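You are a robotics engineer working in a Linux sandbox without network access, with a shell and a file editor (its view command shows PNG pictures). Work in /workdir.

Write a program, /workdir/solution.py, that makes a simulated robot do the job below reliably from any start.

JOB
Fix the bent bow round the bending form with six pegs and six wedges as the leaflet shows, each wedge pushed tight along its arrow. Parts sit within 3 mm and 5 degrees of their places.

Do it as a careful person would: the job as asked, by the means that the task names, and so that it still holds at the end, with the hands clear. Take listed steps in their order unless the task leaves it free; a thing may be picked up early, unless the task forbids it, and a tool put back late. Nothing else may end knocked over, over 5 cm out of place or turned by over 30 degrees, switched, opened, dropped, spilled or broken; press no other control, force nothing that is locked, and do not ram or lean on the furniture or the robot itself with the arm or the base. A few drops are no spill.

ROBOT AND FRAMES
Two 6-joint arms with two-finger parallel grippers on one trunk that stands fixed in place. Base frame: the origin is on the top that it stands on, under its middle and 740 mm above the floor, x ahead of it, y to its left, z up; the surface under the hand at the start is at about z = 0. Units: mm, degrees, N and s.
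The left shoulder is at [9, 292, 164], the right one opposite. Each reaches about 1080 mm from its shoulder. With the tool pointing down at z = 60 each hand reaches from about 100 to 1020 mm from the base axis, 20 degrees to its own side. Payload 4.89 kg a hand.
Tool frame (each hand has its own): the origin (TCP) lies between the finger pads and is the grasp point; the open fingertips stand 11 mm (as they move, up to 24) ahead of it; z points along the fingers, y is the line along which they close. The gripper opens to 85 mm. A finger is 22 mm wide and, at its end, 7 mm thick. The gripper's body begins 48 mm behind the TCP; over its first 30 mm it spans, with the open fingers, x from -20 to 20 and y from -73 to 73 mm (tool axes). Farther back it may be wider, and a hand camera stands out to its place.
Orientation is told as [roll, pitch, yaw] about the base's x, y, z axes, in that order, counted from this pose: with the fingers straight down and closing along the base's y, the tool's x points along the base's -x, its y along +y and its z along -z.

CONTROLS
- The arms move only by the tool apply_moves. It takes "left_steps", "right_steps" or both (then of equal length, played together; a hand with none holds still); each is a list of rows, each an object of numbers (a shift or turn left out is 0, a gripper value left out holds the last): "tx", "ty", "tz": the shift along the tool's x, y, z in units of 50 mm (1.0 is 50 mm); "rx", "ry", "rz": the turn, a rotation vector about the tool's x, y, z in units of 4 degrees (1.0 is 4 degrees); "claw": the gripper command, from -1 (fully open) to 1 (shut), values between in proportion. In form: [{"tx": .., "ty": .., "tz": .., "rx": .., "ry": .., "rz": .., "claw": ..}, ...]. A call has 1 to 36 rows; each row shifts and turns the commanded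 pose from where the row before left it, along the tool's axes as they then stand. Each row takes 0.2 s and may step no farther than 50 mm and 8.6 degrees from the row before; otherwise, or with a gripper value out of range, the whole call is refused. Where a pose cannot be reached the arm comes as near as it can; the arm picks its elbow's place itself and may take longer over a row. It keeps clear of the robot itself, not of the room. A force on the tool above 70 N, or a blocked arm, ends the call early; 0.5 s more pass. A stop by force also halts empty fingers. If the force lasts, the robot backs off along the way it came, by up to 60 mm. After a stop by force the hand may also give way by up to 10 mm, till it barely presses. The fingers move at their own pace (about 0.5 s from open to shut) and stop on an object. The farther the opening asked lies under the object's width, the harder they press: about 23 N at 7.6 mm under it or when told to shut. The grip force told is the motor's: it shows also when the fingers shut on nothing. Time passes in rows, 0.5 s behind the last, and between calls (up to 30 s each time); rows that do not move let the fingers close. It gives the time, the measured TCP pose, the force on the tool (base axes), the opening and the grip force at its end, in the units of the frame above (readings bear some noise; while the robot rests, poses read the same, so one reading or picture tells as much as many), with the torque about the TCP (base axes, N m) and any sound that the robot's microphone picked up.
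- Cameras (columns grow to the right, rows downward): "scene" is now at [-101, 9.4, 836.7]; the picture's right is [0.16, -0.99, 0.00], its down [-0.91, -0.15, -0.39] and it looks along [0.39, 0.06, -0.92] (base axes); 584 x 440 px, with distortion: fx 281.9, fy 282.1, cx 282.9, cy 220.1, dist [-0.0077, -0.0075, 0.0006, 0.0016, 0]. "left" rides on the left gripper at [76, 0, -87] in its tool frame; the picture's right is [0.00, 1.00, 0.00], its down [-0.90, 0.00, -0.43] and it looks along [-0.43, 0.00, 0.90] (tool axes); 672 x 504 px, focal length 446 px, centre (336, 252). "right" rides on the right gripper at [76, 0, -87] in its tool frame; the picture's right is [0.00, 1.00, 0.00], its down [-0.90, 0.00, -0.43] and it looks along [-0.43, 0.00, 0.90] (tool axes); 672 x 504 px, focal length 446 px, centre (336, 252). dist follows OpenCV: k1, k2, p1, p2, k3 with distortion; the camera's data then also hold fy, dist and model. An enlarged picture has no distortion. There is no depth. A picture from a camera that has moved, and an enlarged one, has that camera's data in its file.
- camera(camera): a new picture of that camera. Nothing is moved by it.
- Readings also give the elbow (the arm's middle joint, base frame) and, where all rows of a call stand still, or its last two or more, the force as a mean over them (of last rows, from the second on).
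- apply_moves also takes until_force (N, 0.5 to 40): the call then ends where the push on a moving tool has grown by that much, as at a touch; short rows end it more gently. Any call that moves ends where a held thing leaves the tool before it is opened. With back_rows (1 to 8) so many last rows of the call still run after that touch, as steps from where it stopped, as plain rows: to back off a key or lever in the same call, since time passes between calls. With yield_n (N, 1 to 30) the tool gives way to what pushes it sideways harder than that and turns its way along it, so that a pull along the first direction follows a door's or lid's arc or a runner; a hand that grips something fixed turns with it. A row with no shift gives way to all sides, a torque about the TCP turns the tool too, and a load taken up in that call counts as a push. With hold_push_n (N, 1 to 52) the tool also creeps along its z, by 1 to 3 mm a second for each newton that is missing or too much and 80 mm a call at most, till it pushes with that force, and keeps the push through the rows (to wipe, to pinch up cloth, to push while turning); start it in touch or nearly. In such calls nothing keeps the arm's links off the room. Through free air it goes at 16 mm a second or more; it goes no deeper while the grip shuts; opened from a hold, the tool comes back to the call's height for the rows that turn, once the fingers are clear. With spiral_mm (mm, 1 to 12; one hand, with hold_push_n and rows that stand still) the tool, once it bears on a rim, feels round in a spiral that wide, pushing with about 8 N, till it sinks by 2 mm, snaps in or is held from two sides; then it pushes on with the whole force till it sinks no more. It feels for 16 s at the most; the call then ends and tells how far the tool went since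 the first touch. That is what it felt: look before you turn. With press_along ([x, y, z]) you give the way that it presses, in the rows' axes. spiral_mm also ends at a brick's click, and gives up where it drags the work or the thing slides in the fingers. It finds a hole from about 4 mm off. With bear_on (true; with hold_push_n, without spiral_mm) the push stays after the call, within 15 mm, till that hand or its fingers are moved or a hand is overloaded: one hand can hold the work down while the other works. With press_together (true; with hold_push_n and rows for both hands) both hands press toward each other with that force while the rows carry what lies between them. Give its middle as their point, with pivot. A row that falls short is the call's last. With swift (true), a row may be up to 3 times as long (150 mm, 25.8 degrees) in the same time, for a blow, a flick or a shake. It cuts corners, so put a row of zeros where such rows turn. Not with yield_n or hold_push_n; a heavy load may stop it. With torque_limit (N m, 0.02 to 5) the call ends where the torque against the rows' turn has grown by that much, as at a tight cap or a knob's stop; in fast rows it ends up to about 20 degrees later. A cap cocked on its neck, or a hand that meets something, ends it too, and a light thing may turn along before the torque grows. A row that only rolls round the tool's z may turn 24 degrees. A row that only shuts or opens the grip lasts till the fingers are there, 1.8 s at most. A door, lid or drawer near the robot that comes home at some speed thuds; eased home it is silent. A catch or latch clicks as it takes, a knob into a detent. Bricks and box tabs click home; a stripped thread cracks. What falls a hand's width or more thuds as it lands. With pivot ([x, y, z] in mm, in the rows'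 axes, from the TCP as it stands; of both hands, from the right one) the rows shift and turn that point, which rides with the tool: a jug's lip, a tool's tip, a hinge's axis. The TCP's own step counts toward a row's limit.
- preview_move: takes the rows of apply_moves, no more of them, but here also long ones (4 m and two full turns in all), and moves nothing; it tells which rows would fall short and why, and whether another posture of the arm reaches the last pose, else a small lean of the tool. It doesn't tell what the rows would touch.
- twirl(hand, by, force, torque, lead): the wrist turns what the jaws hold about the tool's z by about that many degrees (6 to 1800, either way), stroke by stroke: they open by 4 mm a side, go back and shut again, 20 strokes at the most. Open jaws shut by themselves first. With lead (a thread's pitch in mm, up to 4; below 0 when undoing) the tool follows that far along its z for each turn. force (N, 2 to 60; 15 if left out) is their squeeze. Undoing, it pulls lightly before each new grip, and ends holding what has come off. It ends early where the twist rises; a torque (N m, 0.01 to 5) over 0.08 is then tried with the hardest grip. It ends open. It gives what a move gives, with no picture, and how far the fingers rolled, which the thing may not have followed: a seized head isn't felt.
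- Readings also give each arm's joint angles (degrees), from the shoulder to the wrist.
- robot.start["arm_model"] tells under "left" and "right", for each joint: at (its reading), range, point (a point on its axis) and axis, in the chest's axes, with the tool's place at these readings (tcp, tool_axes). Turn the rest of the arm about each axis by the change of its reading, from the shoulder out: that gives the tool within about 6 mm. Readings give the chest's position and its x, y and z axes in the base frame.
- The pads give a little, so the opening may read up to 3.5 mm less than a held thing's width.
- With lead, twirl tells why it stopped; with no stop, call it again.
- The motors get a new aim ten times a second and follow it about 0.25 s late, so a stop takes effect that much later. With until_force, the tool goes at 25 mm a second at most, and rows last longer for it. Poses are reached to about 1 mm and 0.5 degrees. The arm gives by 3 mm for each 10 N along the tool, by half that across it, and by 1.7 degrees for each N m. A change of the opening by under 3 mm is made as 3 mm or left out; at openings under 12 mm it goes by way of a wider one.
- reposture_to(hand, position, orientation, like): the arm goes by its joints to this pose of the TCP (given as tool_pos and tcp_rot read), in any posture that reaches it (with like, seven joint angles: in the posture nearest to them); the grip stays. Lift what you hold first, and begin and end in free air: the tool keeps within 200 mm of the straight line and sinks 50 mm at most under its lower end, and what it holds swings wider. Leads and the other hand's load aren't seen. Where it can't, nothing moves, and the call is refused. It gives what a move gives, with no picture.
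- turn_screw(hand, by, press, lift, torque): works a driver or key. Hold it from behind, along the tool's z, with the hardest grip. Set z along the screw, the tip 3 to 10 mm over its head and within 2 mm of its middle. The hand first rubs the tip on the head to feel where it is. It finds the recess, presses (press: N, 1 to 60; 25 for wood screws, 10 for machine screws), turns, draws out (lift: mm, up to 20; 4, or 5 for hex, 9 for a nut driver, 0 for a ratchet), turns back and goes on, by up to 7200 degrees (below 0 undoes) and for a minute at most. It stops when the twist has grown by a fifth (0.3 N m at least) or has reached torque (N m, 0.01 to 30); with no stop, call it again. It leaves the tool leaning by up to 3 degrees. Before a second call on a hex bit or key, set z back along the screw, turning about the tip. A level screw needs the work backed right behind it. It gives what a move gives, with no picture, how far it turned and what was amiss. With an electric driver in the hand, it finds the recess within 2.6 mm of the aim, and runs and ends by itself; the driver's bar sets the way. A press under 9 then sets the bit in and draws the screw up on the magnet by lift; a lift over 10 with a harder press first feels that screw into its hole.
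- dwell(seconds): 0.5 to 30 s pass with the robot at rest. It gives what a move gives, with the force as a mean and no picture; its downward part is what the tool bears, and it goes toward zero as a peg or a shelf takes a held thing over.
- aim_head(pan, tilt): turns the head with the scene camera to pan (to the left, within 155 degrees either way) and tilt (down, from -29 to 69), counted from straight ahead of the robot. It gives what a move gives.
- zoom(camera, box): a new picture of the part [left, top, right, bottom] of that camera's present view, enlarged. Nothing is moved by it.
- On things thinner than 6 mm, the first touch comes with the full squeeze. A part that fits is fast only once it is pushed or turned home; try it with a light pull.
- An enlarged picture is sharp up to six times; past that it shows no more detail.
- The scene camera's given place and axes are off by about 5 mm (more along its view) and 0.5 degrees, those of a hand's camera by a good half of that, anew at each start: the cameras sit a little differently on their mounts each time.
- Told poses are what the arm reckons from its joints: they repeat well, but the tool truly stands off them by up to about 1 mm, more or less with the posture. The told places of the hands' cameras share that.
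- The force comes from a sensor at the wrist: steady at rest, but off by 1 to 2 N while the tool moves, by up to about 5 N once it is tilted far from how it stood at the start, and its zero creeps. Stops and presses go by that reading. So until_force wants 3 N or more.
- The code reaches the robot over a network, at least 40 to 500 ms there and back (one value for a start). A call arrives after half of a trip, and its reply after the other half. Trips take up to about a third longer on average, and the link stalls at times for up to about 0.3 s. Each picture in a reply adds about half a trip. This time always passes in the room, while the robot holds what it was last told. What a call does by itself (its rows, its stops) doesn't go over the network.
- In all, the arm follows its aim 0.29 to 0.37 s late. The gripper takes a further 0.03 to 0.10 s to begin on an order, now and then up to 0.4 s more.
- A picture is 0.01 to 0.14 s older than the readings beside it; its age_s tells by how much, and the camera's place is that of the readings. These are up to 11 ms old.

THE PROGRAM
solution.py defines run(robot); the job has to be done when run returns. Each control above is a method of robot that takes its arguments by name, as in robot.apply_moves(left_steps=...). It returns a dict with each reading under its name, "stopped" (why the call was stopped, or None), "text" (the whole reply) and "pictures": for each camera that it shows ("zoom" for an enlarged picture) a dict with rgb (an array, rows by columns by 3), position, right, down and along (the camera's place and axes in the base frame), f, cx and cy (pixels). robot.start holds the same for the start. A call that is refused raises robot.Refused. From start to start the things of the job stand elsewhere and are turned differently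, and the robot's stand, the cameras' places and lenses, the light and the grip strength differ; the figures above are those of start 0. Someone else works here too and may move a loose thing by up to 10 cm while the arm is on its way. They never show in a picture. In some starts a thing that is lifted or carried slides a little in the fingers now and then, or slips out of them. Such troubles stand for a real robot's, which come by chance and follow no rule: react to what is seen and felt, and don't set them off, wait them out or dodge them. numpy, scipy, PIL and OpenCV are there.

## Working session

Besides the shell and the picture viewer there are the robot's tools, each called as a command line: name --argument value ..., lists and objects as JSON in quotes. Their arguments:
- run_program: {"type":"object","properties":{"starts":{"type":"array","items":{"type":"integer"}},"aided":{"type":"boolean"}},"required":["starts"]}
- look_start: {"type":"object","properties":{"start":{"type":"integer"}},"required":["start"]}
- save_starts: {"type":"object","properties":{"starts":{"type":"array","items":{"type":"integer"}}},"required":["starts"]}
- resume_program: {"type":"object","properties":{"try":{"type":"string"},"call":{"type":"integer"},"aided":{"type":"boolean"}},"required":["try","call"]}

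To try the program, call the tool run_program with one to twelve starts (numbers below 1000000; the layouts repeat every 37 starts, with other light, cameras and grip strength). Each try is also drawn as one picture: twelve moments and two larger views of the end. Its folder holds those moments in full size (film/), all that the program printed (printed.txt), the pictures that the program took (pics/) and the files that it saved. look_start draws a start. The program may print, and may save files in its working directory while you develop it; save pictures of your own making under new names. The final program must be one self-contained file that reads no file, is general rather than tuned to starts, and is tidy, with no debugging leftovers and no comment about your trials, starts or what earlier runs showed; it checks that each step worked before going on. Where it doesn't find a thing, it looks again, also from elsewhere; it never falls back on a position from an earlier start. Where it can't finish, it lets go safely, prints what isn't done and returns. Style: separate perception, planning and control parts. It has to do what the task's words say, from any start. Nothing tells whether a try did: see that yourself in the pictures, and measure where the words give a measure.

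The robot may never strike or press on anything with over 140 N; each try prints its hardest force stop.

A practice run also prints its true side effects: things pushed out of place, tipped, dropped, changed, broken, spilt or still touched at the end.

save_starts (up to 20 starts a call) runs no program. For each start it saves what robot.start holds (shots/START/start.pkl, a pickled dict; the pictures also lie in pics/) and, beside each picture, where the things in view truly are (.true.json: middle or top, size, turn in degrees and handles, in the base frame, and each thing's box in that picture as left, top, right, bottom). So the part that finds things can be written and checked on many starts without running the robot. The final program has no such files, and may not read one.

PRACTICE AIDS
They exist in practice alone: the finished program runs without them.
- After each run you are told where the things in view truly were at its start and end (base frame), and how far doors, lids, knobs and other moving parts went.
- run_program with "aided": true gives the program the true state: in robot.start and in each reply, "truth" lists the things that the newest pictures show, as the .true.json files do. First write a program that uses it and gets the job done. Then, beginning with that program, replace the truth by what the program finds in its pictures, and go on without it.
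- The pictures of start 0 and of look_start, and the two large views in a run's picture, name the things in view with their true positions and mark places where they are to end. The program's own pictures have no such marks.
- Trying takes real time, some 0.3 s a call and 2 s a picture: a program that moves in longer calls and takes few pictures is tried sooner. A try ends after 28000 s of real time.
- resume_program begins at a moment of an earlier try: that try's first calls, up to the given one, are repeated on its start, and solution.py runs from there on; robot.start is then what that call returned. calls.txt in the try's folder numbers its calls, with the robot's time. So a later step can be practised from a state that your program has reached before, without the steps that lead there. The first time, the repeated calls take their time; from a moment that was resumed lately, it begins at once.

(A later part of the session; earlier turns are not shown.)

```bash
cd /workdir && cat src/30_planning.py src/40_control.py
```

```text
# =============================================================================
# Planning: the arms' reach, clear routes and choices of grip
# =============================================================================

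TRUNK = [Rod((0, 0, 0), (-65, 0, 330), 27), Rod((-65, 0, 330), (-110, 0, 900), 27),
         Solid(shift(), circle(np.arange(0, 360, 30)) * 58, 0, 40),
         Solid(shift(), oblong((-130, -35), (35, 35)), 0, 90),
         Solid(shift(), oblong((-130, -34), (77, 34)), 88, 106)]
MOST_TWIST = 172.0


class Arm:
    """One arm's geometry. All of its methods take tool poses, one or a stack."""

    def __init__(self, model, chest):
        base, shoulder, _, elbow, wrist, bend, flange = np.array(model["point"]) + chest
        across, along = np.array(model["axis"])[[1, 6]]
        self.base, self.side = base, np.sign(base[1])
        self.shoulder_offset = abs((shoulder - base) @ across)
        self.wrist_offset = abs((bend - base) @ across)
        self.upper_arm = np.linalg.norm(np.cross(elbow - shoulder, across))
        self.forearm = np.linalg.norm(np.cross(wrist - elbow, across))
        self.wrist_link = np.linalg.norm(np.cross(flange - bend, along))
        self.hand = abs((model["tcp"] + chest - bend) @ along)

    def posture(self, tools):
        """Whether poses are in reach, the hand's turn, and where the joints are."""
        centre = tools[..., :3, 3] - self.hand * tools[..., :3, 2]
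        out = centre - self.base
        radius = np.hypot(out[..., 0], out[..., 1])
        heading = np.degrees(np.arctan2(out[..., 1], out[..., 0])
                             + self.side * np.arcsin(np.minimum(1, self.wrist_offset / radius)))
        ahead, left = circle(heading), circle(heading + 90)
        link = unit(np.cross(tools[..., :3, 2], left))
        twist = np.degrees(np.arctan2(-(link * tools[..., :3, 1]).sum(-1),
                                      -(link * tools[..., :3, 0]).sum(-1)))
        bend = centre - self.wrist_link * link
        forward, up = ((bend - self.base) * ahead).sum(-1), bend[..., 2] - self.base[2]
        span = np.hypot(forward, up)
        rise = np.arctan2(up, forward) + np.arccos(np.clip(
            (self.upper_arm ** 2 + span ** 2 - self.forearm ** 2) / (2 * self.upper_arm * span),
            -1, 1))
        upper = self.upper_arm * (np.cos(rise)[..., None] * ahead
                                  + np.sin(rise)[..., None] * (0, 0, 1))
        inward = -self.side * left
        shoulder = self.base + self.shoulder_offset * inward
        reached = ((radius > self.wrist_offset + 25) & (np.abs(twist) < MOST_TWIST)
                   & (span > 148) & (span < self.upper_arm + self.forearm - 15))
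        return reached, heading + twist, (shoulder, shoulder + upper, self.base + upper,
                                          bend - self.wrist_offset * inward, bend, centre)

    def links(self, tools):
        """The arm as rods, from its base out."""
        joints = self.posture(tools)[2]
        base = np.broadcast_to(self.base, joints[0].shape)
        chain = (base * (1, 1, 0), base, *joints, tools[..., :3, 3] - 100 * tools[..., :3, 2])
        return [Rod(*ends, radius) for *ends, radius
                in zip(chain, chain[1:], (76, 70, 60, 62, 48, 46, 46, 44))]

    def as_obstacles(self, tool):
        return self.links(tool) + [Solid(tool, oblong((-57, -73), (100, 73)), -125, FINGERTIP)]

    def coordinates(self, tool):
        """A pose as place, lean and yaw, the yaw counted on the way the wrist turns."""
        axis = np.cross((0, 0, -1.0), tool[:3, 2])
        lean = unit(axis) * np.degrees(np.arctan2(np.linalg.norm(axis), -tool[2, 2]))
        yaw = yaw_of(inverse(turn(*lean)) @ tool @ FINGERS_DOWN)
        wound = self.posture(tool)[1]
        return np.r_[place_of(tool), lean[:2], wound + wrap(yaw - wound)]


def track_through(stops, pace, turn_pace):
    """The poses on straight lines between stops, which are given as coordinates."""
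    rows = []
    for a, b in zip(stops, stops[1:]):
        turning = np.linalg.norm((b - a)[3:5]) + abs(b[5] - a[5])
        count = np.ceil(max(np.linalg.norm((b - a)[:3]) / pace, turning / turn_pace, 1))
        rows.extend(np.linspace(a, b, int(count) + 1)[1:])
    rows, track = np.array(rows), np.tile(np.eye(4), (len(rows), 1, 1))
    lean = Rotation.from_rotvec(rows[:, [3, 4, 5]] * (1, 1, 0), degrees=True)
    yaw = Rotation.from_rotvec(rows[:, [3, 4, 5]] * (0, 0, 1), degrees=True)
    track[:, :3, :3], track[:, :3, 3] = (lean * yaw).as_matrix(), rows[:, :3]
    return track @ FINGERS_DOWN


def hand_points(opening, load=None):
    """Points on the hand, and on a part that it holds, in the tool frame."""
    clouds = [] if load is None else [carry(load.pose, load.shape.sparse)]
    for low, high in gripper_boxes(opening) + CAMERA_BOXES:
        spacing = 8 if low[2] > -20 else 22
        points = lattice(*(np.linspace(a, b, int(np.ceil((b - a) / spacing)) + 1)
                           for a, b in zip(low, high)))
        clouds.append(points[(np.isclose(points, low) | np.isclose(points, high)).sum(1) >= 2])
    return np.vstack(clouds)


def clearance(arm, tools, body, obstacles):
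    """For each pose, how far the hand and arm stay from the obstacles and each other."""
    links = arm.links(tools)
    points = body @ tools[:, :3, :3].transpose(0, 2, 1) + tools[:, None, :3, 3]
    shares = np.linspace(0, 1, 5)[:, None, None]
    beads = np.concatenate([rod.start + shares * (rod.end - rod.start) for rod in links[2:]])
    points = np.concatenate([beads.transpose(1, 0, 2), points], axis=1)
    radii = np.r_[np.repeat([rod.radius for rod in links[2:]], len(shares)), np.zeros(len(body))]
    beyond_forearm = slice(3 * len(shares), None)
    gaps = np.full(points.shape[:2], np.inf)
    for rod in links[:3]:
        gaps[:, beyond_forearm] = np.minimum(gaps[:, beyond_forearm],
                                             rod.distance(points[:, beyond_forearm]))
    for obstacle in obstacles:
        low = points[..., 2] - radii < obstacle.top + 30
        gaps[low] = np.minimum(gaps[low], obstacle.distance(points[low]) - obstacle.margin)
    return np.where(arm.posture(tools)[0], (gaps - radii).min(1), -np.inf)


def detours(arm, start, goal):
    """Lists of stops that lead from one pose to another, the likeliest first.

    They go straight, or up and over, or up and on an arc round the arm's base.
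    """
    a, b = arm.coordinates(start), arm.coordinates(goal)
    yield [a, b]
    first, last = (np.degrees(np.arctan2(*(end[:3] - arm.base)[1::-1])) for end in (a, b))
    headings = np.linspace(first, last, 2 + int(abs(last - first) // 25))
    for z in np.arange(min(a[2], b[2]), max(420, a[2] + 1, b[2] + 1), 45):
        over_a, over_b = (np.r_[end[:2], max(z, end[2]), end[3:]] for end in (a, b))
        yield [a, over_a, over_b, b]
        for radius in (400, 320, 500, 600):
            arc = np.linspace(a, b, len(headings))
            arc[:, :3] = arm.base * (1, 1, 0) + radius * circle(headings) + (0, 0, z)
            yield [a, over_a, *arc, over_b, b]


def clear_routes(arm, start, goal, body, obstacles):
    """Routes that keep well off the obstacles, or as far off as their ends do."""
    ends = np.array([start, goal])
    at_ends = np.nan_to_num(clearance(arm, ends, body, obstacles), neginf=0.0)
    tight = []
    for stops in detours(arm, start, goal):
        track = track_through(stops, 16, 6)
        if np.abs(np.diff(arm.posture(track)[1])).max(initial=0) > 90:
            continue
        away = np.linalg.norm(track[:, None, :3, 3] - ends[:, :3, 3], axis=2)
        allowed = (at_ends - 1 + 0.2 * np.maximum(away - 60, 0)).min(1)
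        gaps = clearance(arm, track, body, obstacles)
        if (gaps >= np.minimum(allowed, 14)).all():
            yield stops
        elif (gaps >= np.minimum(allowed, 4)).all():
            tight.append(stops)
    yield from tight


def way_out(tool):
    """The poses by which a hand leaves a grip: up, then back along the fingers."""
    lifted = shift(z=30) @ tool
    return [lifted, lifted @ shift(z=-55)]


def way_in(arm, tool):
    """The way out of a grip, backward, as a track."""
    stops = [arm.coordinates(pose) for pose in way_out(tool)[::-1] + [tool]]
    return np.concatenate([[way_out(tool)[-1]], track_through(stops, 15, 6)])


def rest_pose(arm):
    """Where a hand waits: off to its own side."""
    x, y, _ = arm.base + 380 * circle(arm.side * 140)
    return hand_down(x, y, 340, arm.side * 120)


def robot_beside(resting_arm):
    """What stands in the way of the other arm."""
    return TRUNK + resting_arm.as_obstacles(rest_pose(resting_arm))


def share_in_view(arm, tool, points, robot):
    """How many of the points the camera of a shut hand would see."""
    camera = tool @ HAND_CAMERA
    x, y, depth = carry(inverse(camera), points).T
    seen = (np.abs(x) < 0.7 * depth) & (np.abs(y) < 0.52 * depth)
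    for solid in gripper_solids(tool, 0) + arm.links(tool) + robot:
        seen &= ~solid.blocks(place_of(camera), points, 1.0)
    return seen.mean()


def overlooks(arm, points, robot, others, room=15):
    """Poses for looking down on some points, with the share of them in view; the best first."""
    centre = points.mean(0)
    facing = np.degrees(np.arctan2(*(centre - arm.base)[1::-1]))
    poses = np.array([hand_down(*(centre - circle(facing + yaw) * back * z)[:2], z, facing + yaw)
                      for yaw in (0, 30, -30, 60, -60, 90, -90, 135, -135, 180)
                      for z in (235, 290) for back in (0.2, 0.5, 0.8)])
    poses = poses[clearance(arm, poses, hand_points(0), robot + others) > room]
    return sorted(((pose, share_in_view(arm, pose, points, robot)) for pose in poses),
                  key=lambda pair: -round(pair[1], 1))


# ---- choosing a grip

Load = namedtuple("Load", "shape pose")
Load.__doc__ = "A part in the hand, with its pose in the tool frame."
Move = namedtuple("Move", "arm part grip take target parked")
Move.__doc__ = """Taking a part with the tool at `take` and bringing it to the pose `target`.
That is its place on the board, unless it is to be `parked` there in some posture."""


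class Planner:
    """Chooses which part to take, with which arm and by which grip.

    The grips of the moves in `failed` are not offered again.
    """

    def __init__(self, bench, arms, failed):
        self.bench, self.arms, self.failed = bench, arms, failed

    def robot(self, arm):
        return robot_beside(self.arms[arm is self.arms[0]])

    def has_failed(self, arm, take):
        return any(move.arm is arm and max(difference(move.take, take)) < 6
                   for move in self.failed)

    def takes(self, arm, part, part_grips, but=None, least=0.5):
        """The grips that are free, each with its tool pose and a cost."""
        others = self.bench.room()[1:] + self.bench.things(but or part) + self.robot(arm)
        for grip, yaw in itertools.product(part_grips, part.posture.alike):
            tool = part.spot @ turn(z=yaw) @ grip.pose
            body = hand_points(grip.opening)
            if clearance(arm, tool[None], body, [self.bench.top])[0] > 1:
                gap = clearance(arm, way_in(arm, tool), body, others).min()
                if gap > least:
                    yield grip, tool, 12 * max(0, 10 - gap) + 2 * tilt_of(tool) + grip.width

    def can_give(self, move):
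        """Whether the hand can bring the part of a move to its target."""
        load = Load(move.part.shape, inverse(move.take) @ move.part.pose)
        way = way_in(move.arm, move.target @ inverse(load.pose))
        robot = self.robot(move.arm)
        things, room = self.bench.things(move.part), self.bench.room() + robot
        empty, laden = hand_points(move.grip.opening), hand_points(move.grip.width, load)
        return (clearance(move.arm, way_in(move.arm, move.take), laden, robot).min() > 1
                and clearance(move.arm, way, empty, room + things * bool(move.parked)).min() > 1
                and clearance(move.arm, way[:1], laden, room + things)[0] > 1
                and any(clear_routes(move.arm, way_out(move.take)[-1], way[0], laden,
                                     room + things)))

    def free_poses(self, part, posture):
        """Where a part could be put down: a wedge on the form, the rest on the table."""
        bench, yaws = self.bench, np.arange(0, 360, 30)
        if part.shape is WEDGE:
            yield from (bench.board @ level(0, 0, FORM_TOP, yaw) @ posture.rest for yaw in yaws)
            return
        spots = bench.spots(40).reshape(-1, 3)
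        spots = spots[np.argsort(np.linalg.norm(spots - place_of(part.spot), axis=1))]
        others = bench.room()[1:] + bench.things(part) + joined(map(self.robot, self.arms))
        room = 25 if part.shape is BOW else 80
        for spot, yaw in itertools.product(spots[:400], yaws):
            pose = level(*spot, yaw) @ posture.rest
            points = carry(pose, part.shape.sparse)
            if (bench.on_table(points, room).all()
                    and all(other.distance(points).min() > room for other in others)):
                yield pose

    def parking(self, part, posture, final_grips):
        """Poses to put a part down in, from which it can be taken on with ease."""
        onward = posture.turning if turns_needed(posture) else final_grips[:2]
        usable = (pose for pose in self.free_poses(part, posture) if any(
            any(self.takes(arm, resting(posture, pose), onward, but=part, least=5))
            for arm in self.arms))
        return list(itertools.islice(usable, 24))

    def options(self, part, goals, kind):
        """Moves of one kind for a part, each with a cost."""
        final_grips, turns = [grip for grip, _ in goals], turns_needed(part.posture)
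        part_grips, parked = {
            "final": (final_grips * (turns == 0), None),
            "turn": (part.posture.turning, POSTURES[part.shape][turns - 1]),
            "shift": (part.posture.shifting, part.posture)}[kind]
        free = [(arm, *take) for arm in self.arms for take in self.takes(arm, part, part_grips)]
        targets = self.parking(part, parked, final_grips) if free and parked else []
        for arm, grip, take, cost in free:
            cost += 0.3 * np.linalg.norm(place_of(part.spot) - arm.base)
            if not parked:
                rank = [each is grip for each in final_grips].index(True)
                targets, cost = goals[rank][1], cost + 25 * rank
            for target in targets:
                give = target @ inverse(part.pose) @ take
                turning = abs(arm.posture(give)[1] - arm.posture(take)[1])
                yield (cost + 0.1 * turning + 0.1 * apart(give, take),
                       Move(arm, part, grip, take, target, parked))

    def moves(self, shape, goals, busy_arm):
        """The moves that bring a part of this shape on toward its place, the best first.

        `goals` are pairs of a grip and the poses that it can bring the part to. What
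        lies on the board comes first, then what needs no regrasp.
        """
        for on_board, kind in itertools.product((True, False), ("final", "turn", "shift")):
            options = joined(self.options(part, goals, kind) for part in self.bench.all_of(shape)
                             if self.bench.on_board(part.centre) == on_board)
            options.sort(key=lambda option: option[0] + 40 * (option[1].arm is not busy_arm))
            for _, move in options:
                if not self.has_failed(move.arm, move.take) and self.can_give(move):
                    yield move


def bow_goals(board):
    """The bow is laid down forward of its seat, leaving room for the inner finger."""
    return [(grip, [board @ shift(x=26 + abs(angle) / 5) @ BOW_SEAT])
            for angle in (0, 15, -15, 30, -30) for grip in bow_grips(angle)]


def peg_goals(board, station):
    targets = [board @ station.peg @ turn(z=yaw) for yaw in range(0, 360, 30)]
    return [(grip, targets) for grip in PEG_UPRIGHT.shifting[:2]]


def wedge_path(station):
    """The states that a wedge goes through from where it is put down.

    It starts swung out, with room for a finger between it and the bow.
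    """
    if station.on_leg:
        states = (0, 2.0, 21), (8, 1.0, 10), (14, 0.8, 4), (20, 0.5, 0), (24, 0.3, 0)
    else:
        states = (1, 1.8, 18), (10, 0.7, 10), (16, 0.3, 5), (21, 0.2, 1), (24, 0.8, -2)
    return [WedgeState(*state) for state in states]


def on_path(station, advance):
    """The state on a wedge's path that has this advance."""
    advances, gaps, swings = np.transpose(wedge_path(station))
    return WedgeState(advance, np.interp(advance, advances, gaps),
                      np.interp(advance, advances, swings))


def can_push(station, state):
    """Whether a wedge lies so that a push takes it between its peg and the bow."""
    _, gap, swing = on_path(station, state.advance)
    return -8 < state.advance < 35 and abs(state.gap - gap) < 4 and abs(state.swing - swing) < 11


def wedge_goals(board, station):
    target = board @ station.wedge_at(*wedge_path(station)[0])
    return [(wedge_grips(-29, station.side, [station.lean], low=7)[0], [target])]


def behind_wedge(station, state):
    """The shut hand at a wedge's thick end, in the board's frame."""
    outward = -station.side * (7 if station.on_leg else 5)
    lean = np.interp(state.advance, (10, 21), (station.lean, 0))
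    top_edge = station.wedge_at(*state) @ shift(-WEDGE_LENGTH / 2, outward, WEDGE.height / 2)
    return (top_edge @ turn(y=lean) @ shift(-FINGER_HALF_WIDTH, 0, FINGERTIP + 5 - WEDGE.height)
            @ turn(x=180))


def on_wedge(station, state):
    """The shut hand on top of a wedge's thick end, in the board's frame."""
    return (station.wedge_at(*state) @ shift(4 - WEDGE_LENGTH / 2, 0, WEDGE.height / 2 + FINGERTIP)
            @ turn(x=180))


def pushing_track(station, state):
    """The shut hand's poses that take a wedge from a state to the end of its path."""
    first = behind_wedge(station, on_path(station, state.advance))
    rear = carry(inverse(first) @ station.wedge_at(*state), WEDGE.sparse)[:, 0].min()
    onward = [each for each in wedge_path(station) if each.advance > state.advance + 2]
    return [first @ shift(x=rear - FINGER_HALF_WIDTH - room) for room in (4, 0)] + [
        behind_wedge(station, each) for each in onward]

# =============================================================================
# Control: the hands and the cameras
# =============================================================================

MOST_ROWS, ROW_SHIFT, ROW_TURN = 36, 50.0, 4.0
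STILL = {"tx": 0.0}


class Link:
    """The robot with its latest readings."""

    def __init__(self, robot):
        self.robot, self.reading = robot, robot.start


class Head:
    """The scene camera."""

    def __init__(self, link):
        self.link, self.mount, self.colour = link, np.eye(4), np.zeros(3)
        self.whole = View(link.robot.start["pictures"]["scene"], self.mount)

    def aim(self, pan, tilt):
        self.link.reading = self.link.robot.aim_head(pan=pan, tilt=tilt)
        self.whole = self.look()

    def look(self, centre=None, reach=None):
        """A view of all, or of what lies within `reach` of `centre`."""
        box = np.r_[0, 0, self.whole.size - 1]
        if centre is not None:
            corners = self.whole.pixels(centre + lattice((-reach, reach), (-reach, reach), [0]))
            box = np.r_[corners.min(0), corners.max(0)].clip(0, np.tile(box[2:], 2))
        reply = self.link.robot.zoom(camera="scene", box=[int(edge) for edge in box])
        return View(reply["pictures"]["zoom"], self.mount).balance(self.colour)


class Hand:
    """One arm with its gripper and its camera."""

    def __init__(self, link, name):
        self.link, self.name = link, name
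        start = link.robot.start
        self.arm = Arm(start["arm_model"][name], np.array(start["chest position"]))
        self.mount, self.colour = np.eye(4), np.zeros(3)
        self.partner = None  # the other hand
        self.board = None  # where this arm's own reckoning has the board
        self.load = None
        self.taken = None  # the move by which the load was picked up

    def _read(self, key):
        return self.link.reading[f"{self.name}_{key}"]

    @property
    def pose(self):
        angles = Rotation.from_euler("xyz", self._read("tcp_rot"), degrees=True)
        return shift(*self._read("tool_pos")) @ turn(*angles.as_rotvec(degrees=True)) @ FINGERS_DOWN

    @property
    def opening(self):
        return self._read("gripper_width")

    @property
    def force(self):
        return np.array(self._read("ft_force"))

    def rest_of_robot(self):
        return TRUNK + self.partner.arm.as_obstacles(self.partner.pose)

    def look(self, robot_hides=True):
        picture = self.link.robot.camera(camera=self.name)["pictures"][self.name]
        robot = (gripper_solids(self.pose, self.opening) + self.arm.links(self.pose)
                 + self.rest_of_robot())
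        return View(picture, self.mount, robot * robot_hides).balance(self.colour)

    def _rows(self, track):
        steps = inverse(np.concatenate([[self.pose], track[:-1]])) @ track
        return [dict(zip(("tx", "ty", "tz", "rx", "ry", "rz"),
                         np.r_[place_of(step) / ROW_SHIFT, rotation_of(step) / ROW_TURN].tolist()))
                for step in steps]

    def _play(self, rows, **options):
        """Play rows. Returns why they were stopped, if they were."""
        for first in range(0, len(rows), MOST_ROWS):
            steps = {f"{self.name}_steps": rows[first:first + MOST_ROWS]}
            self.link.reading = self.link.robot.apply_moves(**steps, **options)
            stopped = self.link.reading["stopped"]
            if self.load and (self.opening < 3 or "left the tool" in (stopped or "")):
                (shape, held), self.load = self.load, None
                raise Lost(shape, carry(self.pose @ held, shape.centre), "slipped from the hand")
            if stopped:
                return stopped
        return None

    def reaches(self, track):
        """Whether the robot finds every pose of a track in reach."""
        picked = np.unique(np.linspace(0, len(track) - 1, MOST_ROWS).round().astype(int))
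        reply = self.link.robot.preview_move(**{f"{self.name}_steps": self._rows(track[picked])})
        return "fall short" not in reply["text"]

    def follow(self, stops, pace, opening=None, touch=None):
        """Go through stops at `pace` mm a row. Tells whether it ended at a touch."""
        track = track_through(stops, pace, 8.0)
        rows = self._rows(track) + [STILL]
        if opening is not None:
            rows[0]["claw"] = claw_for(opening)
        stopped = self._play(rows, **({} if touch is None else {"until_force": touch}))
        if stopped and "as was asked" not in stopped:
            raise Trouble(f"the {self.name} hand {stopped}")
        if not stopped and difference(self.pose, track[-1])[0] > 8:
            raise NoWay(f"the {self.name} hand fell short")
        return bool(stopped)

    def move(self, *goals, pace=20.0, opening=None, touch=None):
        stops = [self.arm.coordinates(pose) for pose in (self.pose, *goals)]
        return self.follow(stops, pace, opening, touch)

    def move_exactly(self, goal, pace=20.0, opening=None):
        self.move(goal, pace=pace, opening=opening)
        distance, angle = difference(self.pose, goal)
        if distance > 1.0 or angle > 0.6:
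            self.move(goal)

    def press(self, force, slide=0.0, **options):
        """Push along the fingers for two seconds, and slide so far along the tool's x."""
        rows = [STILL] * 5 + [{"tx": slide / 5 / ROW_SHIFT}] * 5
        self._play(rows, hold_push_n=force, **options)

    def set_opening(self, opening):
        self._play([{"claw": claw_for(opening)}, STILL])

    def release(self, opening):
        self.load = None
        self.set_opening(opening)


def claw_for(opening):
    return float(np.clip(1 - 2 * opening / FULL_OPENING, -1, 1))
```

```bash
cd /workdir && sed -n 1,300p src/50_job.py
```

```text
# =============================================================================
# The job
# =============================================================================

ATTEMPTS = 8
HEAD_AIMS = [(0, 65), (15, 60), (-15, 60)]
TIGHT_ADVANCE, TIGHT_FORCE = 28.0, 5.0  # the play of bow and peg is used up by either
SEATED_ADVANCE, SEATED_SWING = (DRAWN_ADVANCE + 0.2, DRAWN_ADVANCE + 2.8), 3.5


class Mover:
    """Gets the hands about the bench."""

    def __init__(self, robot):
        self.link = Link(robot)
        self.head = Head(self.link)
        self.hands = [Hand(self.link, name) for name in ("left", "right")]
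        self.hands[0].partner, self.hands[1].partner = self.hands[::-1]
        self.busy = self.hands[0]
        self.bench = None

    def surroundings(self, hand):
        """The things that a hand has to keep off, the robot aside."""
        if self.bench is None:
            return [Solid(shift(), oblong((350, -2000), (2000, 2000)), 0, 290)]
        load, tool = hand.partner.load, hand.partner.pose
        return (self.bench.room() + self.bench.things()
                + (load.shape.solids(tool @ load.pose) if load else []))

    def travel(self, hand, goal, opening=None, onward=()):
        """Go by a clear route. The poses `onward` have to be in reach from there."""
        body = hand_points(max(hand.opening, opening or 0), hand.load)
        routes = clear_routes(hand.arm, hand.pose, goal, body,
                              hand.rest_of_robot() + self.surroundings(hand))
        beyond = [hand.arm.coordinates(pose) for pose in onward]
        for stops in itertools.islice(routes, 4):
            if hand.reaches(track_through(stops + beyond, 30, 12)):
                hand.follow(stops, 30 if hand.load else 45, opening)
                return
        raise NoWay(f"the {hand.name} hand finds no clear way")

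    def rest(self, hand):
        if difference(hand.pose, rest_pose(hand.arm))[0] > 10:
            self.travel(hand, rest_pose(hand.arm))

    def make_way_for(self, hand):
        self.rest(hand.partner)
        self.busy = hand

    def rise(self, hand, height):
        """Straight up, till the fingertips are at least so high."""
        lack = height - carry(hand.pose, (0, 0, FINGERTIP))[2]
        if lack > 1:
            hand.move(shift(z=lack) @ hand.pose)


class Finder(Mover):
    """Looks for the things on the bench."""

    just_seen = ()  # the parts that the last look from above has shown

    def get_ready(self):
        """Find the furniture and the parts, and calibrate the three cameras."""
        for hand in self.hands:
            self.rise(hand, 315)
        for hand in self.hands:
            self.rest(hand)
        self.bench = self.find_bench()
        self.survey(BLOCK, BOW, WEDGE)
        for hand in self.hands[::-1]:
            self.calibrate_hand(hand)
        self.rest(self.busy)
        self.bench.set_board(self.busy.board)
        close = self.head.look(place_of(self.bench.board), 190)
        self.head.mount, _ = calibrate([close], self.bench.board, board_known=True)
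        self.bench.forget(*self.bench.all_of(WEDGE))
        self.survey(LEAFLET, BLOCK, BOW, WEDGE)

    def find_bench(self):
        """The board, the table and the leaflet; the head turns till it sees them."""
        for aim in [None] + HEAD_AIMS:
            if aim:
                self.head.aim(*aim)
            whole = self.head.look()
            self.head.colour = table_colour([whole])
            board = find_board(whole, (400, 0), 300, np.arange(-30, 31, 2))
            if board is not None:
                bench = Bench(board, find_table(whole.balance(self.head.colour), board))
                bench.loose = find_parts(whole, bench, LEAFLET)
                if bench.loose:
                    return bench
        raise Trouble("the board with its leaflet was not found")

    def calibrate_hand(self, hand):
        self.make_way_for(hand)
        views = []
        for yaw, height in ((90, 200), (30, 270), (-30, 170), (-90, 230), (-170, 200)):
            yaw *= hand.arm.side
            x, y, _ = place_of(self.bench.board) - circle(yaw) * (0.15 * height + 20)
            with contextlib.suppress(NoWay):
                self.travel(hand, hand_down(x, y, height, yaw), opening=0)
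                views.append(hand.look())
        if len(views) < 3:
            raise Trouble(f"the {hand.name} hand cannot get over the board")
        hand.mount, hand.board = calibrate(views, self.bench.board)
        hand.colour = table_colour(views)

    def take_stock(self, view, shape):
        """Enter the parts of a shape that a view shows, and return them."""
        found = find_parts(view, self.bench, shape)
        for part in found:
            self.bench.note(part)
            if shape is BLOCK:
                self.bench.forget(*filter(in_block, self.bench.loose))
                self.bench.loose += pegs_in(view, part)
        return found

    def survey(self, *shapes):
        """Look the table over with the scene camera."""
        low, high = self.bench.table
        small = [shape for shape in shapes if shape in (PEG, WEDGE)]
        large = [shape for shape in shapes if shape not in small]
        if large:
            whole = self.head.look()
            for shape in large:
                for part in find_parts(whole, self.bench, shape, least_sure=0.45):
                    self.take_stock(self.head.look(part.centre, 260), shape)
        if small:
            for share in lattice((1 / 4, 3 / 4), (1 / 6, 1 / 2, 5 / 6), [0]):
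                centre = carry(self.bench.board, np.r_[low + (high - low) * share[:2], 0])
                view = self.head.look(centre, 235)
                for shape in small:
                    self.take_stock(view, shape)

    def look_over(self, point):
        """A view from above of what lies round a place, or None."""
        points = point * (1, 1, 0) + np.vstack(
            [circle(np.arange(0, 360, 30)) * radius for radius in (10, 50, 110)])
        choices = [(share + 0.15 * (hand is self.busy), hand, pose) for hand in self.hands
                   for pose, share in overlooks(hand.arm, points, robot_beside(hand.partner.arm),
                                                self.surroundings(hand))[:4]]
        for _, hand, pose in sorted(choices, key=lambda choice: -choice[0]):
            with contextlib.suppress(NoWay):
                self.make_way_for(hand)
                self.travel(hand, pose, opening=0)
                return hand.look()
        return None

    def look_for(self, shape, point):
        """Look from above for a kind of part round a place. Tells whether any is there."""
        view, bench = self.look_over(point), self.bench
        if view is None:
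            return False
        bench.forget(*(part for part in bench.all_of(shape) if not in_block(part) and view.shows(
            carry(part.pose, shape.sparse), bench.things(part)).mean() > 0.8))
        blocks = self.take_stock(view, BLOCK) if shape is PEG else []
        self.just_seen = self.take_stock(view, shape) + [
            part for part in bench.loose if blocks and in_block(part)]
        return bool(self.just_seen)

    def search(self, shape):
        """Look everywhere: with the scene camera, then from above, spot by spot."""
        for hand in self.hands:
            self.rest(hand)
        self.survey(*[BLOCK] * (shape is PEG), shape)
        spots = self.bench.spots(200).reshape(-1, 3) + (100, 100, 0)
        spots = sorted(spots[self.bench.on_table(spots)],
                       key=lambda spot: np.linalg.norm(spot - place_of(self.bench.board)))
        for spot in [part.centre for part in self.bench.all_of(shape)] + spots:
            if self.look_for(shape, spot):
                return
        raise Trouble(f"no {shape.name} was found")


class Handler(Finder):
    """Picks parts up and puts them down."""

    def __init__(self, robot):
        super().__init__(robot)
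        self.failed = []  # moves whose grip is not to be tried again

    def approach(self, shape, goals):
        """Bring a hand over the part that is best to take. Returns the move."""
        if not self.bench.all_of(shape):
            self.search(shape)
        planner = Planner(self.bench, [hand.arm for hand in self.hands], self.failed)
        for move in itertools.islice(planner.moves(shape, goals, self.busy.arm), 40):
            hand = self.hands[move.arm is self.hands[1].arm]
            self.make_way_for(hand)
            lifted, hover = way_out(move.take)
            try:
                self.travel(hand, hover, move.grip.opening, (lifted, shift(z=-6) @ move.take))
                return move
            except NoWay:
                self.failed.append(move)
        self.failed.clear()
        self.bench.forget(*self.bench.all_of(shape))
        raise Trouble(f"no {shape.name} can be reached")

    def look_again(self, part):
        """Find out what has become of a part that is not where it was."""
        self.bench.forget(part)
        holders = self.bench.all_of(BLOCK) * in_block(part)
        self.look_for(part.shape, (holders + [part])[0].centre)

    def confirm(self, move):
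        """Look at a part from over it. Returns the move as corrected, if it still holds."""
        hand, bench, old = self.busy, self.bench, move.part
        view, others = hand.look(), bench.things(but=old)
        if old in self.just_seen and view.shows(carry(old.pose, old.shape.sparse)).mean() < 0.3:
            return move
        part, sure = refit(view, old, others, 4.0, least_seen=0.1)
        if old.shape is not BOW and not in_block(old):
            part, sure = max((part, sure), identify(view, old.shape, place_of(old.spot), others),
                             key=lambda pair: pair[1])
        if sure < 0.5 or bench.is_fitted(part):
            if old in self.just_seen:
                self.failed.append(move)
            self.look_again(old)
            return None
        bench.forget(old)
        bench.note(part)
        take = part.pose @ inverse(old.pose) @ move.take
        if part.posture is not old.posture or max(difference(take, move.take)) > 12:
            return None
        gaps = clearance(hand.arm, way_in(hand.arm, take), hand_points(move.grip.opening),
                         bench.room()[1:] + bench.things(but=part))
        return move._replace(part=part, take=take) if gaps.min() > 0 else None

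    def pick(self, move):
        """Take a part and lift it. Tells whether the fingers have it."""
        hand = self.busy
        hand.move(way_out(move.take)[0], move.take, pace=5, touch=6)
        if difference(hand.pose, move.take)[0] < 3.5:
            hand.set_opening(0)
        if abs(hand.opening - move.grip.width) > 4.5:
            hand.set_opening(move.grip.opening)
            hand.move(*way_out(hand.pose), pace=12)
            self.failed.append(move)
            self.look_again(move.part)
            return False
        hand.load, hand.taken = Load(move.part.shape, inverse(hand.pose) @ move.part.pose), move
        self.bench.forget(move.part)
        hand.move(*way_out(hand.pose), pace=12)
        return True

    def check_load(self, hand, view, tool):
        """Measure how the load lies in the hand, which is at `tool` for this view."""
        held, support = refit_load(view, tool, *hand.load, self.bench.things())
        if support > 0.5:
            hand.load = Load(hand.load.shape, held)

    def lower(self, hand, target):
        """Bring the load down on a pose till it bears on what is under it."""
        give = target @ inverse(hand.load.pose)
        hand.move_exactly(shift(z=26) @ give, pace=12)
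        hand.move(shift(z=-6) @ give, pace=4, touch=6)

    def park(self, hand, posture, target):
        """Put the load down where it can be taken anew."""
        self.travel(hand, way_out(target @ inverse(hand.load.pose))[1])
        if posture.shape is not BOW:
            self.check_load(hand, hand.look(), hand.pose)
        self.lower(hand, target)
        hand.release(hand.taken.grip.opening)
        self.bench.note(resting(posture, target))
        hand.move(*way_out(hand.pose), pace=12)

    def fetch(self, shape, goals):
        """Get a part into a hand, held so that it can go to its place. Returns the move."""
        for _ in range(14):
            if shape is BOW:
                for bow in self.bench.all_of(BOW):
                    self.look_for(BOW, bow.centre)
            move = self.confirm(self.approach(shape, goals))
            if move is not None and self.pick(move):
                if not move.parked:
                    return move
                self.park(self.busy, move.parked, move.target)
        raise Trouble(f"no {shape.name} could be taken")

    def let_go(self):
        """Lift the hand at work clear, and put what it holds back where it came from."""
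        hand = self.busy
        self.make_way_for(hand)
        self.rise(hand, 100)
        if hand.load:
            self.failed.append(hand.taken)
            try:
                self.park(hand, hand.taken.part.posture, hand.taken.part.pose)
            except NoWay:
                hand.move(shift(z=FINGERTIP - hand.pose[2, 3]) @ hand.pose, pace=5, touch=6)
                hand.release(hand.taken.grip.opening)
                self.rise(hand, 100)

    def recover(self, trouble):
        """Get the hands free and clear, and find what has fallen."""
        self.let_go()
        if isinstance(trouble, Lost):
            for point in (trouble.place, place_of(self.bench.board)):
```

```bash
cd /workdir && sed -n 300,600p src/50_job.py; cat dev/tail.py; cat build.sh
```

```text
            for point in (trouble.place, place_of(self.bench.board)):
                self.look_for(trouble.shape, point)


class Job(Handler):
    """The leaflet's steps."""

    def on_board(self, hand, pose):
        """A pose on the bench, as one arm's own reckoning has it."""
        return hand.board @ inverse(self.bench.board) @ pose

    # ---- the bow

    def lay_bow(self):
        move = self.fetch(BOW, bow_goals(self.bench.board))
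        hand, helper = self.busy, self.busy.partner
        target = self.on_board(hand, move.target)
        self.travel(hand, shift(z=55) @ target @ inverse(hand.load.pose))
        self.watch_bow(helper, hand)
        if not any(self.lower_bow(hand, helper, target) for _ in range(3)):
            raise Trouble("the bow does not go round the form")
        hand.release(24)
        self.bench.note(resting(BOW_FLAT, move.target))
        self.rise(hand, 90)
        laid = inverse(hand.board) @ target
        for _ in range(3):
            self.push_bow(hand, laid)
            laid, support = read_bow(helper.look(), helper.board, self.bench.fixture)
            if support > 0.6 and max(difference(laid, BOW_SEAT)) < 1.6:
                self.bench.forget(*self.bench.all_of(BOW))
                self.bench.fitted[BOW] = resting(BOW_FLAT, self.bench.board @ BOW_SEAT)
                return
        raise Lost(BOW, place_of(self.bench.board), "does not sit round the form")

    def watch_bow(self, helper, hand):
        """Bring the free hand's camera over the form, well clear of the hand at work."""
        robot = helper.rest_of_robot() + hand.arm.as_obstacles(shift(z=-55) @ hand.pose)
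        sights = carry(helper.board, np.vstack([HOLES, SCREWS, carry(BOW_SEAT, BOW.sparse[::12])]))
        for pose, _ in overlooks(helper.arm, sights, robot, self.surroundings(helper), 45)[:8]:
            with contextlib.suppress(NoWay):
                return self.travel(helper, pose, opening=0)
        raise NoWay("the free hand cannot watch the bow")

    def lower_bow(self, hand, helper, target):
        """Lower the bow as the other hand watches. Tells whether it lies flat on the board."""
        def measure():
            view = helper.look()
            self.check_load(hand, view,
                            board_in_view(view, helper.board) @ inverse(hand.board) @ hand.pose)

        measure()
        self.lower(hand, target)
        measure()
        if max(difference(hand.pose @ hand.load.pose, target)) < 4:
            return True
        hand.move(shift(z=55) @ hand.pose, pace=12)
        return False

    def push_bow(self, hand, laid):
        """Push the crown home with the shut fingers."""
        yaw = 90 * np.sign(yaw_of(inverse(hand.board) @ hand.pose @ FINGERS_DOWN))

        def pusher(gap, height):
            return hand.board @ hand_down(BOW_OUTER + 7 + gap, 0, height + FINGERTIP, yaw)

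        hand.move(pusher(laid[0, 3] + 6, 90), opening=0)
        if hand.move(pusher(laid[0, 3] + 6, 44), pace=5, touch=6):
            raise Lost(BOW, place_of(self.bench.board), "does not lie where it was put")
        hand.move(pusher(-6, 44), pace=3, touch=15)
        hand.move(pusher(15, 44), pusher(15, 110))

    # ---- the pegs

    def set_peg(self, station):
        move = self.fetch(PEG, peg_goals(self.bench.board, station))
        hand = self.busy
        target = self.on_board(hand, move.target)
        if not any(self.insert_peg(hand, station, target.copy()) for _ in range(4)):
            raise Trouble("the peg does not go into its hole")
        hand.release(26)
        seat = self.bench.board @ station.peg
        proud = self.press_peg(hand, station)
        if proud > 2.5:
            self.bench.note(resting(PEG_UPRIGHT, shift(z=proud) @ seat))
            raise Trouble("the peg does not stand at full depth")
        if proud < -2.5:
            raise Lost(PEG, place_of(seat), "is not in its hole")
        self.bench.fitted[PEG, station] = resting(PEG_UPRIGHT, seat)

    def insert_peg(self, hand, station, target):
        """Tells whether the peg in the hand has gone well into its hole."""
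        self.travel(hand, shift(z=75) @ target @ inverse(hand.load.pose))
        view = hand.look()
        self.check_load(hand, view, hand.pose)
        hole = find_hole(view, carry(hand.board, station.hole - (0, 0, 1)), 4)
        if hole is not None:
            target[:2, 3] = hole[:2]
        give = target @ inverse(hand.load.pose)
        hand.move_exactly(shift(z=HOLE_DEPTH + 4) @ give, pace=12)
        hand.move(give, pace=3, touch=8)
        for options in ({}, {"spiral_mm": 4}):
            if hand.pose[2, 3] > give[2, 3] + 3:
                hand.press(15, **options)
        if hand.pose[2, 3] < give[2, 3] + 8:
            return True
        hand.move(shift(z=50) @ hand.pose, pace=8)
        return False

    def press_peg(self, hand, station):
        """Push on a peg's head. Returns how far it is felt to stand above full depth."""
        head = carry(hand.board @ station.peg, (0, 0, PEG.height / 2 + FINGERTIP))
        home = hand_down(*head, yaw_of(hand.pose @ FINGERS_DOWN))
        self.rise(hand, 95)
        hand.move(shift(z=22) @ home, opening=0)
        hand.move(shift(z=-6) @ home, pace=3, touch=10)
        proud = hand.pose[2, 3] - home[2, 3]
        self.rise(hand, 100)
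        return proud

    # ---- the wedges

    def drive_wedge(self, station):
        """Bring a wedge to a station if none is there, and see that it ends tight."""
        state = self.wedge_state(station) or self.place_wedge(station)
        for _ in range(5):
            board, state = self.sight_wedge(station, state)
            askew = abs(state.swing - station.drawn.swing) > SEATED_SWING
            if state.advance > SEATED_ADVANCE[1] - 0.4 * askew:
                self.ease_wedge(self.busy, board, station, state)
            elif state.advance < SEATED_ADVANCE[0] or askew:
                state = self.push_wedge(self.busy, board, station, state)
            else:
                self.bench.forget(*self.wedges_at(station))
                self.bench.fitted[WEDGE, station] = resting(
                    WEDGE_UPRIGHT, self.bench.board @ station.wedge_at(*state))
                return
        raise Trouble("the wedge does not come tight in its place")

    def wedges_at(self, station):
        """The loose wedges that lie so that a push takes them home at a station."""
        return [part for part in self.bench.all_of(WEDGE) if part.posture is WEDGE_UPRIGHT
                and can_push(station, station.state_of(inverse(self.bench.board) @ part.pose))]

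    def wedge_state(self, station):
        """The state of the wedge that is known to lie at a station, or None."""
        if (WEDGE, station) in self.bench.fitted:
            self.bench.note(self.bench.fitted.pop((WEDGE, station)))
        return next((station.state_of(inverse(self.bench.board) @ part.pose)
                     for part in self.wedges_at(station)), None)

    def place_wedge(self, station):
        """Put a wedge down with its tip between a peg and the bow. Returns its state."""
        move = self.fetch(WEDGE, wedge_goals(self.bench.board, station))
        hand, state = self.busy, wedge_path(station)[0]
        self.travel(hand, shift(z=60) @ self.on_board(hand, move.target) @ inverse(hand.load.pose))
        view = hand.look()
        board = board_at_arrow(view, hand.board, station, self.bench.things())
        self.check_load(hand, view, hand.pose)
        self.lower(hand, board @ station.wedge_at(*state))
        hand.release(23)
        self.bench.note(resting(WEDGE_UPRIGHT, move.target))
        self.rise(hand, 83)
        return state

    def sight_wedge(self, station, state):
        """Look at a station's wedge from over it. Returns the board's pose and its state."""
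        for hand in (self.busy, self.busy.partner):
            self.make_way_for(hand)
            behind = hand.board @ behind_wedge(station, on_path(station, state.advance))
            with contextlib.suppress(NoWay):
                self.travel(hand, shift(z=48) @ behind @ shift(x=-10), opening=0, onward=[behind])
                return self.measure_wedge(hand, station, state)
        raise NoWay("no hand gets behind the wedge")

    def measure_wedge(self, hand, station, expected):
        self.bench.forget(*self.wedges_at(station))
        view, others = hand.look(robot_hides=False), self.bench.things()
        board = board_at_arrow(view, hand.board, station, others)
        state, support = read_wedge(view, board, station, expected, others)
        pose = self.bench.board @ station.wedge_at(*state)
        if support < 0.6 or not can_push(station, state):
            raise Lost(WEDGE, place_of(pose), "is not at its peg")
        self.bench.note(resting(WEDGE_UPRIGHT, pose))
        return board, state

    def push_wedge(self, hand, board, station, state):
        """Push a wedge along its arrow till it is tight. Returns its state."""
        start, *track = [board @ pose for pose in pushing_track(station, state)]
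        hand.move(shift(z=33) @ start)
        if hand.move(start, pace=5, touch=6):
            raise Lost(WEDGE, place_of(start), "leaves no room for the fingers")
        unloaded = hand.force
        hand.move(*track, pace=3, touch=12)
        way, across = (board @ station.frame)[:3, :2].T
        state = on_path(station, max(state.advance, wedge_path(station)[-1].advance))
        for _ in range(10):
            _, state = self.measure_wedge(hand, station, state)
            lack, askew = TIGHT_ADVANCE - state.advance, state.swing - station.drawn.swing
            if (lack < 0.25 and abs(askew) < 3) or (unloaded - hand.force) @ way > TIGHT_FORCE:
                break
            forward = max(lack - 1.2, np.clip(lack, 0, 0.8))
            inward = np.clip(askew / 4, -1.5, 1.5)
            hand.move(shift(*(way * forward + across * station.side * inward)) @ hand.pose, pace=1.5)
            state = state._replace(advance=state.advance + forward)
        hand.move(hand.pose @ shift(x=-4), shift(z=48) @ hand.pose @ shift(x=-4), pace=12)
        return state

    def ease_wedge(self, hand, board, station, state):
        """Press on a wedge that has gone too far, and draw it back a little."""
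        on_top = board @ on_wedge(station, state)
        hand.move(shift(z=30) @ on_top)
        hand.move(shift(z=-4) @ on_top, pace=3, touch=5)
        hand.press(12, slide=TIGHT_ADVANCE - state.advance - 0.5)
        self.rise(hand, 83)

    def check_wedges(self, stations):
        """Look the wedges over again: driving one can shift the others."""
        for station in stations:
            self.drive_wedge(station)

    # ---- all of it

    def steps(self):
        steps = [("find the parts", self.get_ready), ("lay the bow", self.lay_bow)]
        steps += [(f"set the {each.name} peg", self.set_peg, each) for each in STATIONS]
        for side, done in (("left", STATIONS[:3]), ("right", STATIONS)):
            steps += [(f"drive the {each.name} wedge", self.drive_wedge, each) for each in done[-3:]]
            steps += [(f"check the wedges with the {side} ones in", self.check_wedges, done)]
        return steps

    def attempt(self, name, step, *arguments):
        """Try a step till it has worked. Tells whether it has."""
        trouble = None
        for _ in range(ATTEMPTS):
            try:
                if trouble:
                    self.recover(trouble)
                step(*arguments)
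            except (Trouble, self.link.robot.Refused) as new:
                print(f"{name}: {new}")
                trouble = new
            else:
                print(f"done: {name}")
                self.failed.clear()
                return True
        return False

    def withdraw(self):
        for action in (self.let_go, self.let_go, lambda: self.rest(self.busy)):
            with contextlib.suppress(Trouble, self.link.robot.Refused):
                action()


def run(robot):
    job = Job(robot)
    steps = job.steps()
    while steps and job.attempt(*steps[0]):
        steps.pop(0)
    job.withdraw()
    for name, *_ in steps:
        print(f"NOT DONE: {name}")

# ---------------- development hooks
import pickle,sys,time,traceback,builtins
np.set_printoptions(suppress=True,precision=2,linewidth=200)
_G=globals(); LOG=open('log.txt','w'); DEV={'calls':0,'truth':[],'n':0,'t0':time.time()}
def log(*a): builtins.print(*a,file=LOG,flush=True)
def print(*a): builtins.print(*a); log('#####',*a,'| call',DEV['calls'],'real %.0f'%(time.time()-DEV['t0']))
def say(p): return f"({p[0,3]:.1f},{p[1,3]:.1f},{p[2,3]:.1f}) yaw {yaw_of(p):.1f} tilt {tilt_of(p):.1f}"
def near(name,p,r=45): return [(t['centre'],t['yaw'],t['tilt']) for t in DEV['truth'] if name in t['name'] and (name=='peg block' or 'block' not in t['name']) and np.hypot(*(np.array(t['centre'][:2])-p[:2,3]))<r]
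class Spy:
    def __init__(s,r): s.r=r; s.start=r.start; s.Refused=r.Refused
    def __getattr__(s,k):
        f=getattr(s.r,k)
        def call(**o):
            DEV['calls']+=1; r=f(**o)
            if r.get('truth'): DEV['truth']=r['truth']
            who=sys._getframe(2).f_code.co_name+'<'+sys._getframe(3).f_code.co_name+'<'+sys._getframe(4).f_code.co_name
            if k=='apply_moves':
                n='left' if 'left_steps' in o else 'right'
                extra=[f'{a}={b}' for a,b in r.items() if a not in('t','text','truth','stopped','pictures','taken') and not a.startswith(('left_','right_','chest','head','stopped in','left joints','right joints'))]
                log(f" {DEV['calls']} t{r['t']} {n[0]} {who} rows {len(o[n+'_steps'])}",r[n+'_tool_pos'],r[n+'_tcp_rot'],'F',r[n+'_ft_force'],'T',r[n+'_ft_torque'],'w',r[n+'_gripper_width'],('STOP '+r['stopped'][:130]) if r['stopped'] else '',*extra)
            elif k=='preview_move':
                if 'short' in r['text']: log(f" {DEV['calls']} preview",r['text'][:40],r['text'][r['text'].find('('):][:90])
            else: log(f" {DEV['calls']} {k} {who}",o)
            return r
        return call
def snap(view,tag,*fits):
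    im=np.clip(view.tone**2-4,0,255).astype(np.uint8)
    for shape,pose in fits:
        for u,v in view.pixels(shape.edges(pose,view.eye)[0]):
            if abs(u)<5000 and abs(v)<5000: cv2.circle(im,(int(round(u*8)),int(round(v*8))),4,(0,255,0),-1,cv2.LINE_AA,3)
    cv2.imwrite(f"v{DEV['calls']:03d}_{tag}.jpg",im[...,::-1])
def hook(name,after,owner=None):
    f=getattr(owner,name) if owner else _G[name]
    def g(*a,**k):
        r=f(*a,**k); after(r,*a,**k); return r
    setattr(owner,name,g) if owner else _G.__setitem__(name,g)
def pname(p): return [k for k,v in _G.items() if v is p][0]
def _fp(r,view,bench,shape,**k):
    log('  find',shape.name,[(pname(p.posture),say(p.spot),near(shape.name,p.pose)) for p in r])
    if r: snap(view,shape.name[:5],*[(shape,p.pose) for p in r])
hook('find_parts',_fp)
hook('identify',lambda r,view,shape,c,*a: log('   identify',shape.name,c.round(),r[0] and (pname(r[0].posture),say(r[0].spot)),round(r[1],2)))
def _rf(r,view,part,*a,**k):
    if sys._getframe(2).f_code.co_name!='identify': log('   refit',part.shape.name,say(r[0].spot),round(r[1],2),near(part.shape.name,r[0].pose,25))
    if 'least_seen' in k: snap(view,'hover',(part.shape,r[0].pose))
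hook('refit',_rf)
def _rl(r,view,tool,shape,held,others):
    d=inverse(PAD)@r[0]@inverse(held)@PAD
    log('  load',shape.name,'moved',place_of(d),rotation_of(d),round(r[1],2),say(tool@r[0]),near(shape.name,tool@r[0],25)); snap(view,'load',(shape,tool@r[0]))
hook('refit_load',_rl)
def _rw(r,view,board,st,*a):
    p=board@st.wedge_at(*r[0]); log('  wedge',np.array(r[0]),round(r[1],2),near('wedge',p,25)); snap(view,'wedge',(WEDGE,p),(ARROW_HEAD,board@st.arrow))
hook('read_wedge',_rw)
hook('board_at_arrow',lambda r,v,b,*a: log('  arrow',(r-b)[:2,3]))
hook('calibrate',lambda r,*a,**k: log('  CAL',place_of(r[0]),rotation_of(r[0]),say(r[1])))
hook('read_bow',lambda r,*a: log('  bow',say(r[0]),round(r[1],2)))
hook('find_table',lambda r,*a: log('  table',r))
hook('approach',lambda r,*a: log('  MOVE',pname(r.part.posture),say(r.part.spot),'take',say(r.take@FINGERS_DOWN),'target',say(r.target),'parked',r.parked and pname(r.parked),'w',round(r.grip.width)),Handler)
class _P(pickle.Pickler):
    def persistent_id(s,o):
        if isinstance(o,(Shape,Posture)): return pname(o)
        if isinstance(o,Station): return STATIONS.index(o)+1000
        if isinstance(o,Link): return 'link'
        if isinstance(o,type) and _G.get(o.__name__) is o: return o.__name__
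class _U(pickle.Unpickler):
    def persistent_load(s,k): return s.link if k=='link' else STATIONS[k-1000] if isinstance(k,int) else _G[k]
def _save(job,name):
    st=dict(job.__dict__,failed=[]); st['head']=(job.head.mount,job.head.colour); st['busy']=job.hands.index(job.busy)
    part=lambda p:(p.posture,p.spot)
    st['hands']=[(h.mount,h.colour,h.board,h.load and tuple(h.load)) for h in job.hands]
    b=job.bench; st['bench']=b and (b.board,b.table,[part(p) for p in b.loose],{k:part(p) for k,p in b.fitted.items()})
    with open(f"state_{DEV['calls']}.pkl",'wb') as f: _P(f).dump((name,st))
def load_state(robot,path,start):
    s0=pickle.load(open(f'/workdir/shots/{start%37}/start.pkl','rb'))
    robot.start=dict(robot.start,arm_model=s0['arm_model'],pictures=s0['pictures'])
    for k,v in s0.items(): robot.start.setdefault(k,v)
    job=Job(robot); u=_U(open(path,'rb')); u.link=job.link; name,st=u.load()
    job.head.mount,job.head.colour=st.pop('head'); job.busy=job.hands[st.pop('busy')]
    for h,v in zip(job.hands,st.pop('hands')): h.mount,h.colour,h.board,h.load=*v[:3],v[3] and Load(*v[3])
    b=st.pop('bench'); job.bench=Bench(*b[:2]); job.bench.loose=[Part(*p) for p in b[2]]; job.bench.fitted={k:Part(*p) for k,p in b[3].items()}
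    job.__dict__.update(st); DEV['calls']=int(path.split('_')[-1][:-4])
    return job,name
hook('attempt',lambda r,job,name,*a: _save(job,name),Job)
_run=run
def main(robot): _run(robot)
def run(robot):
    try: main(Spy(robot))
    except Exception: print(traceback.format_exc())
#!/bin/bash
# build.sh [tail]  -> solution.py
cd /workdir; cat src/*.py $@ > solution.py; python3 -m py_compile solution.py
```

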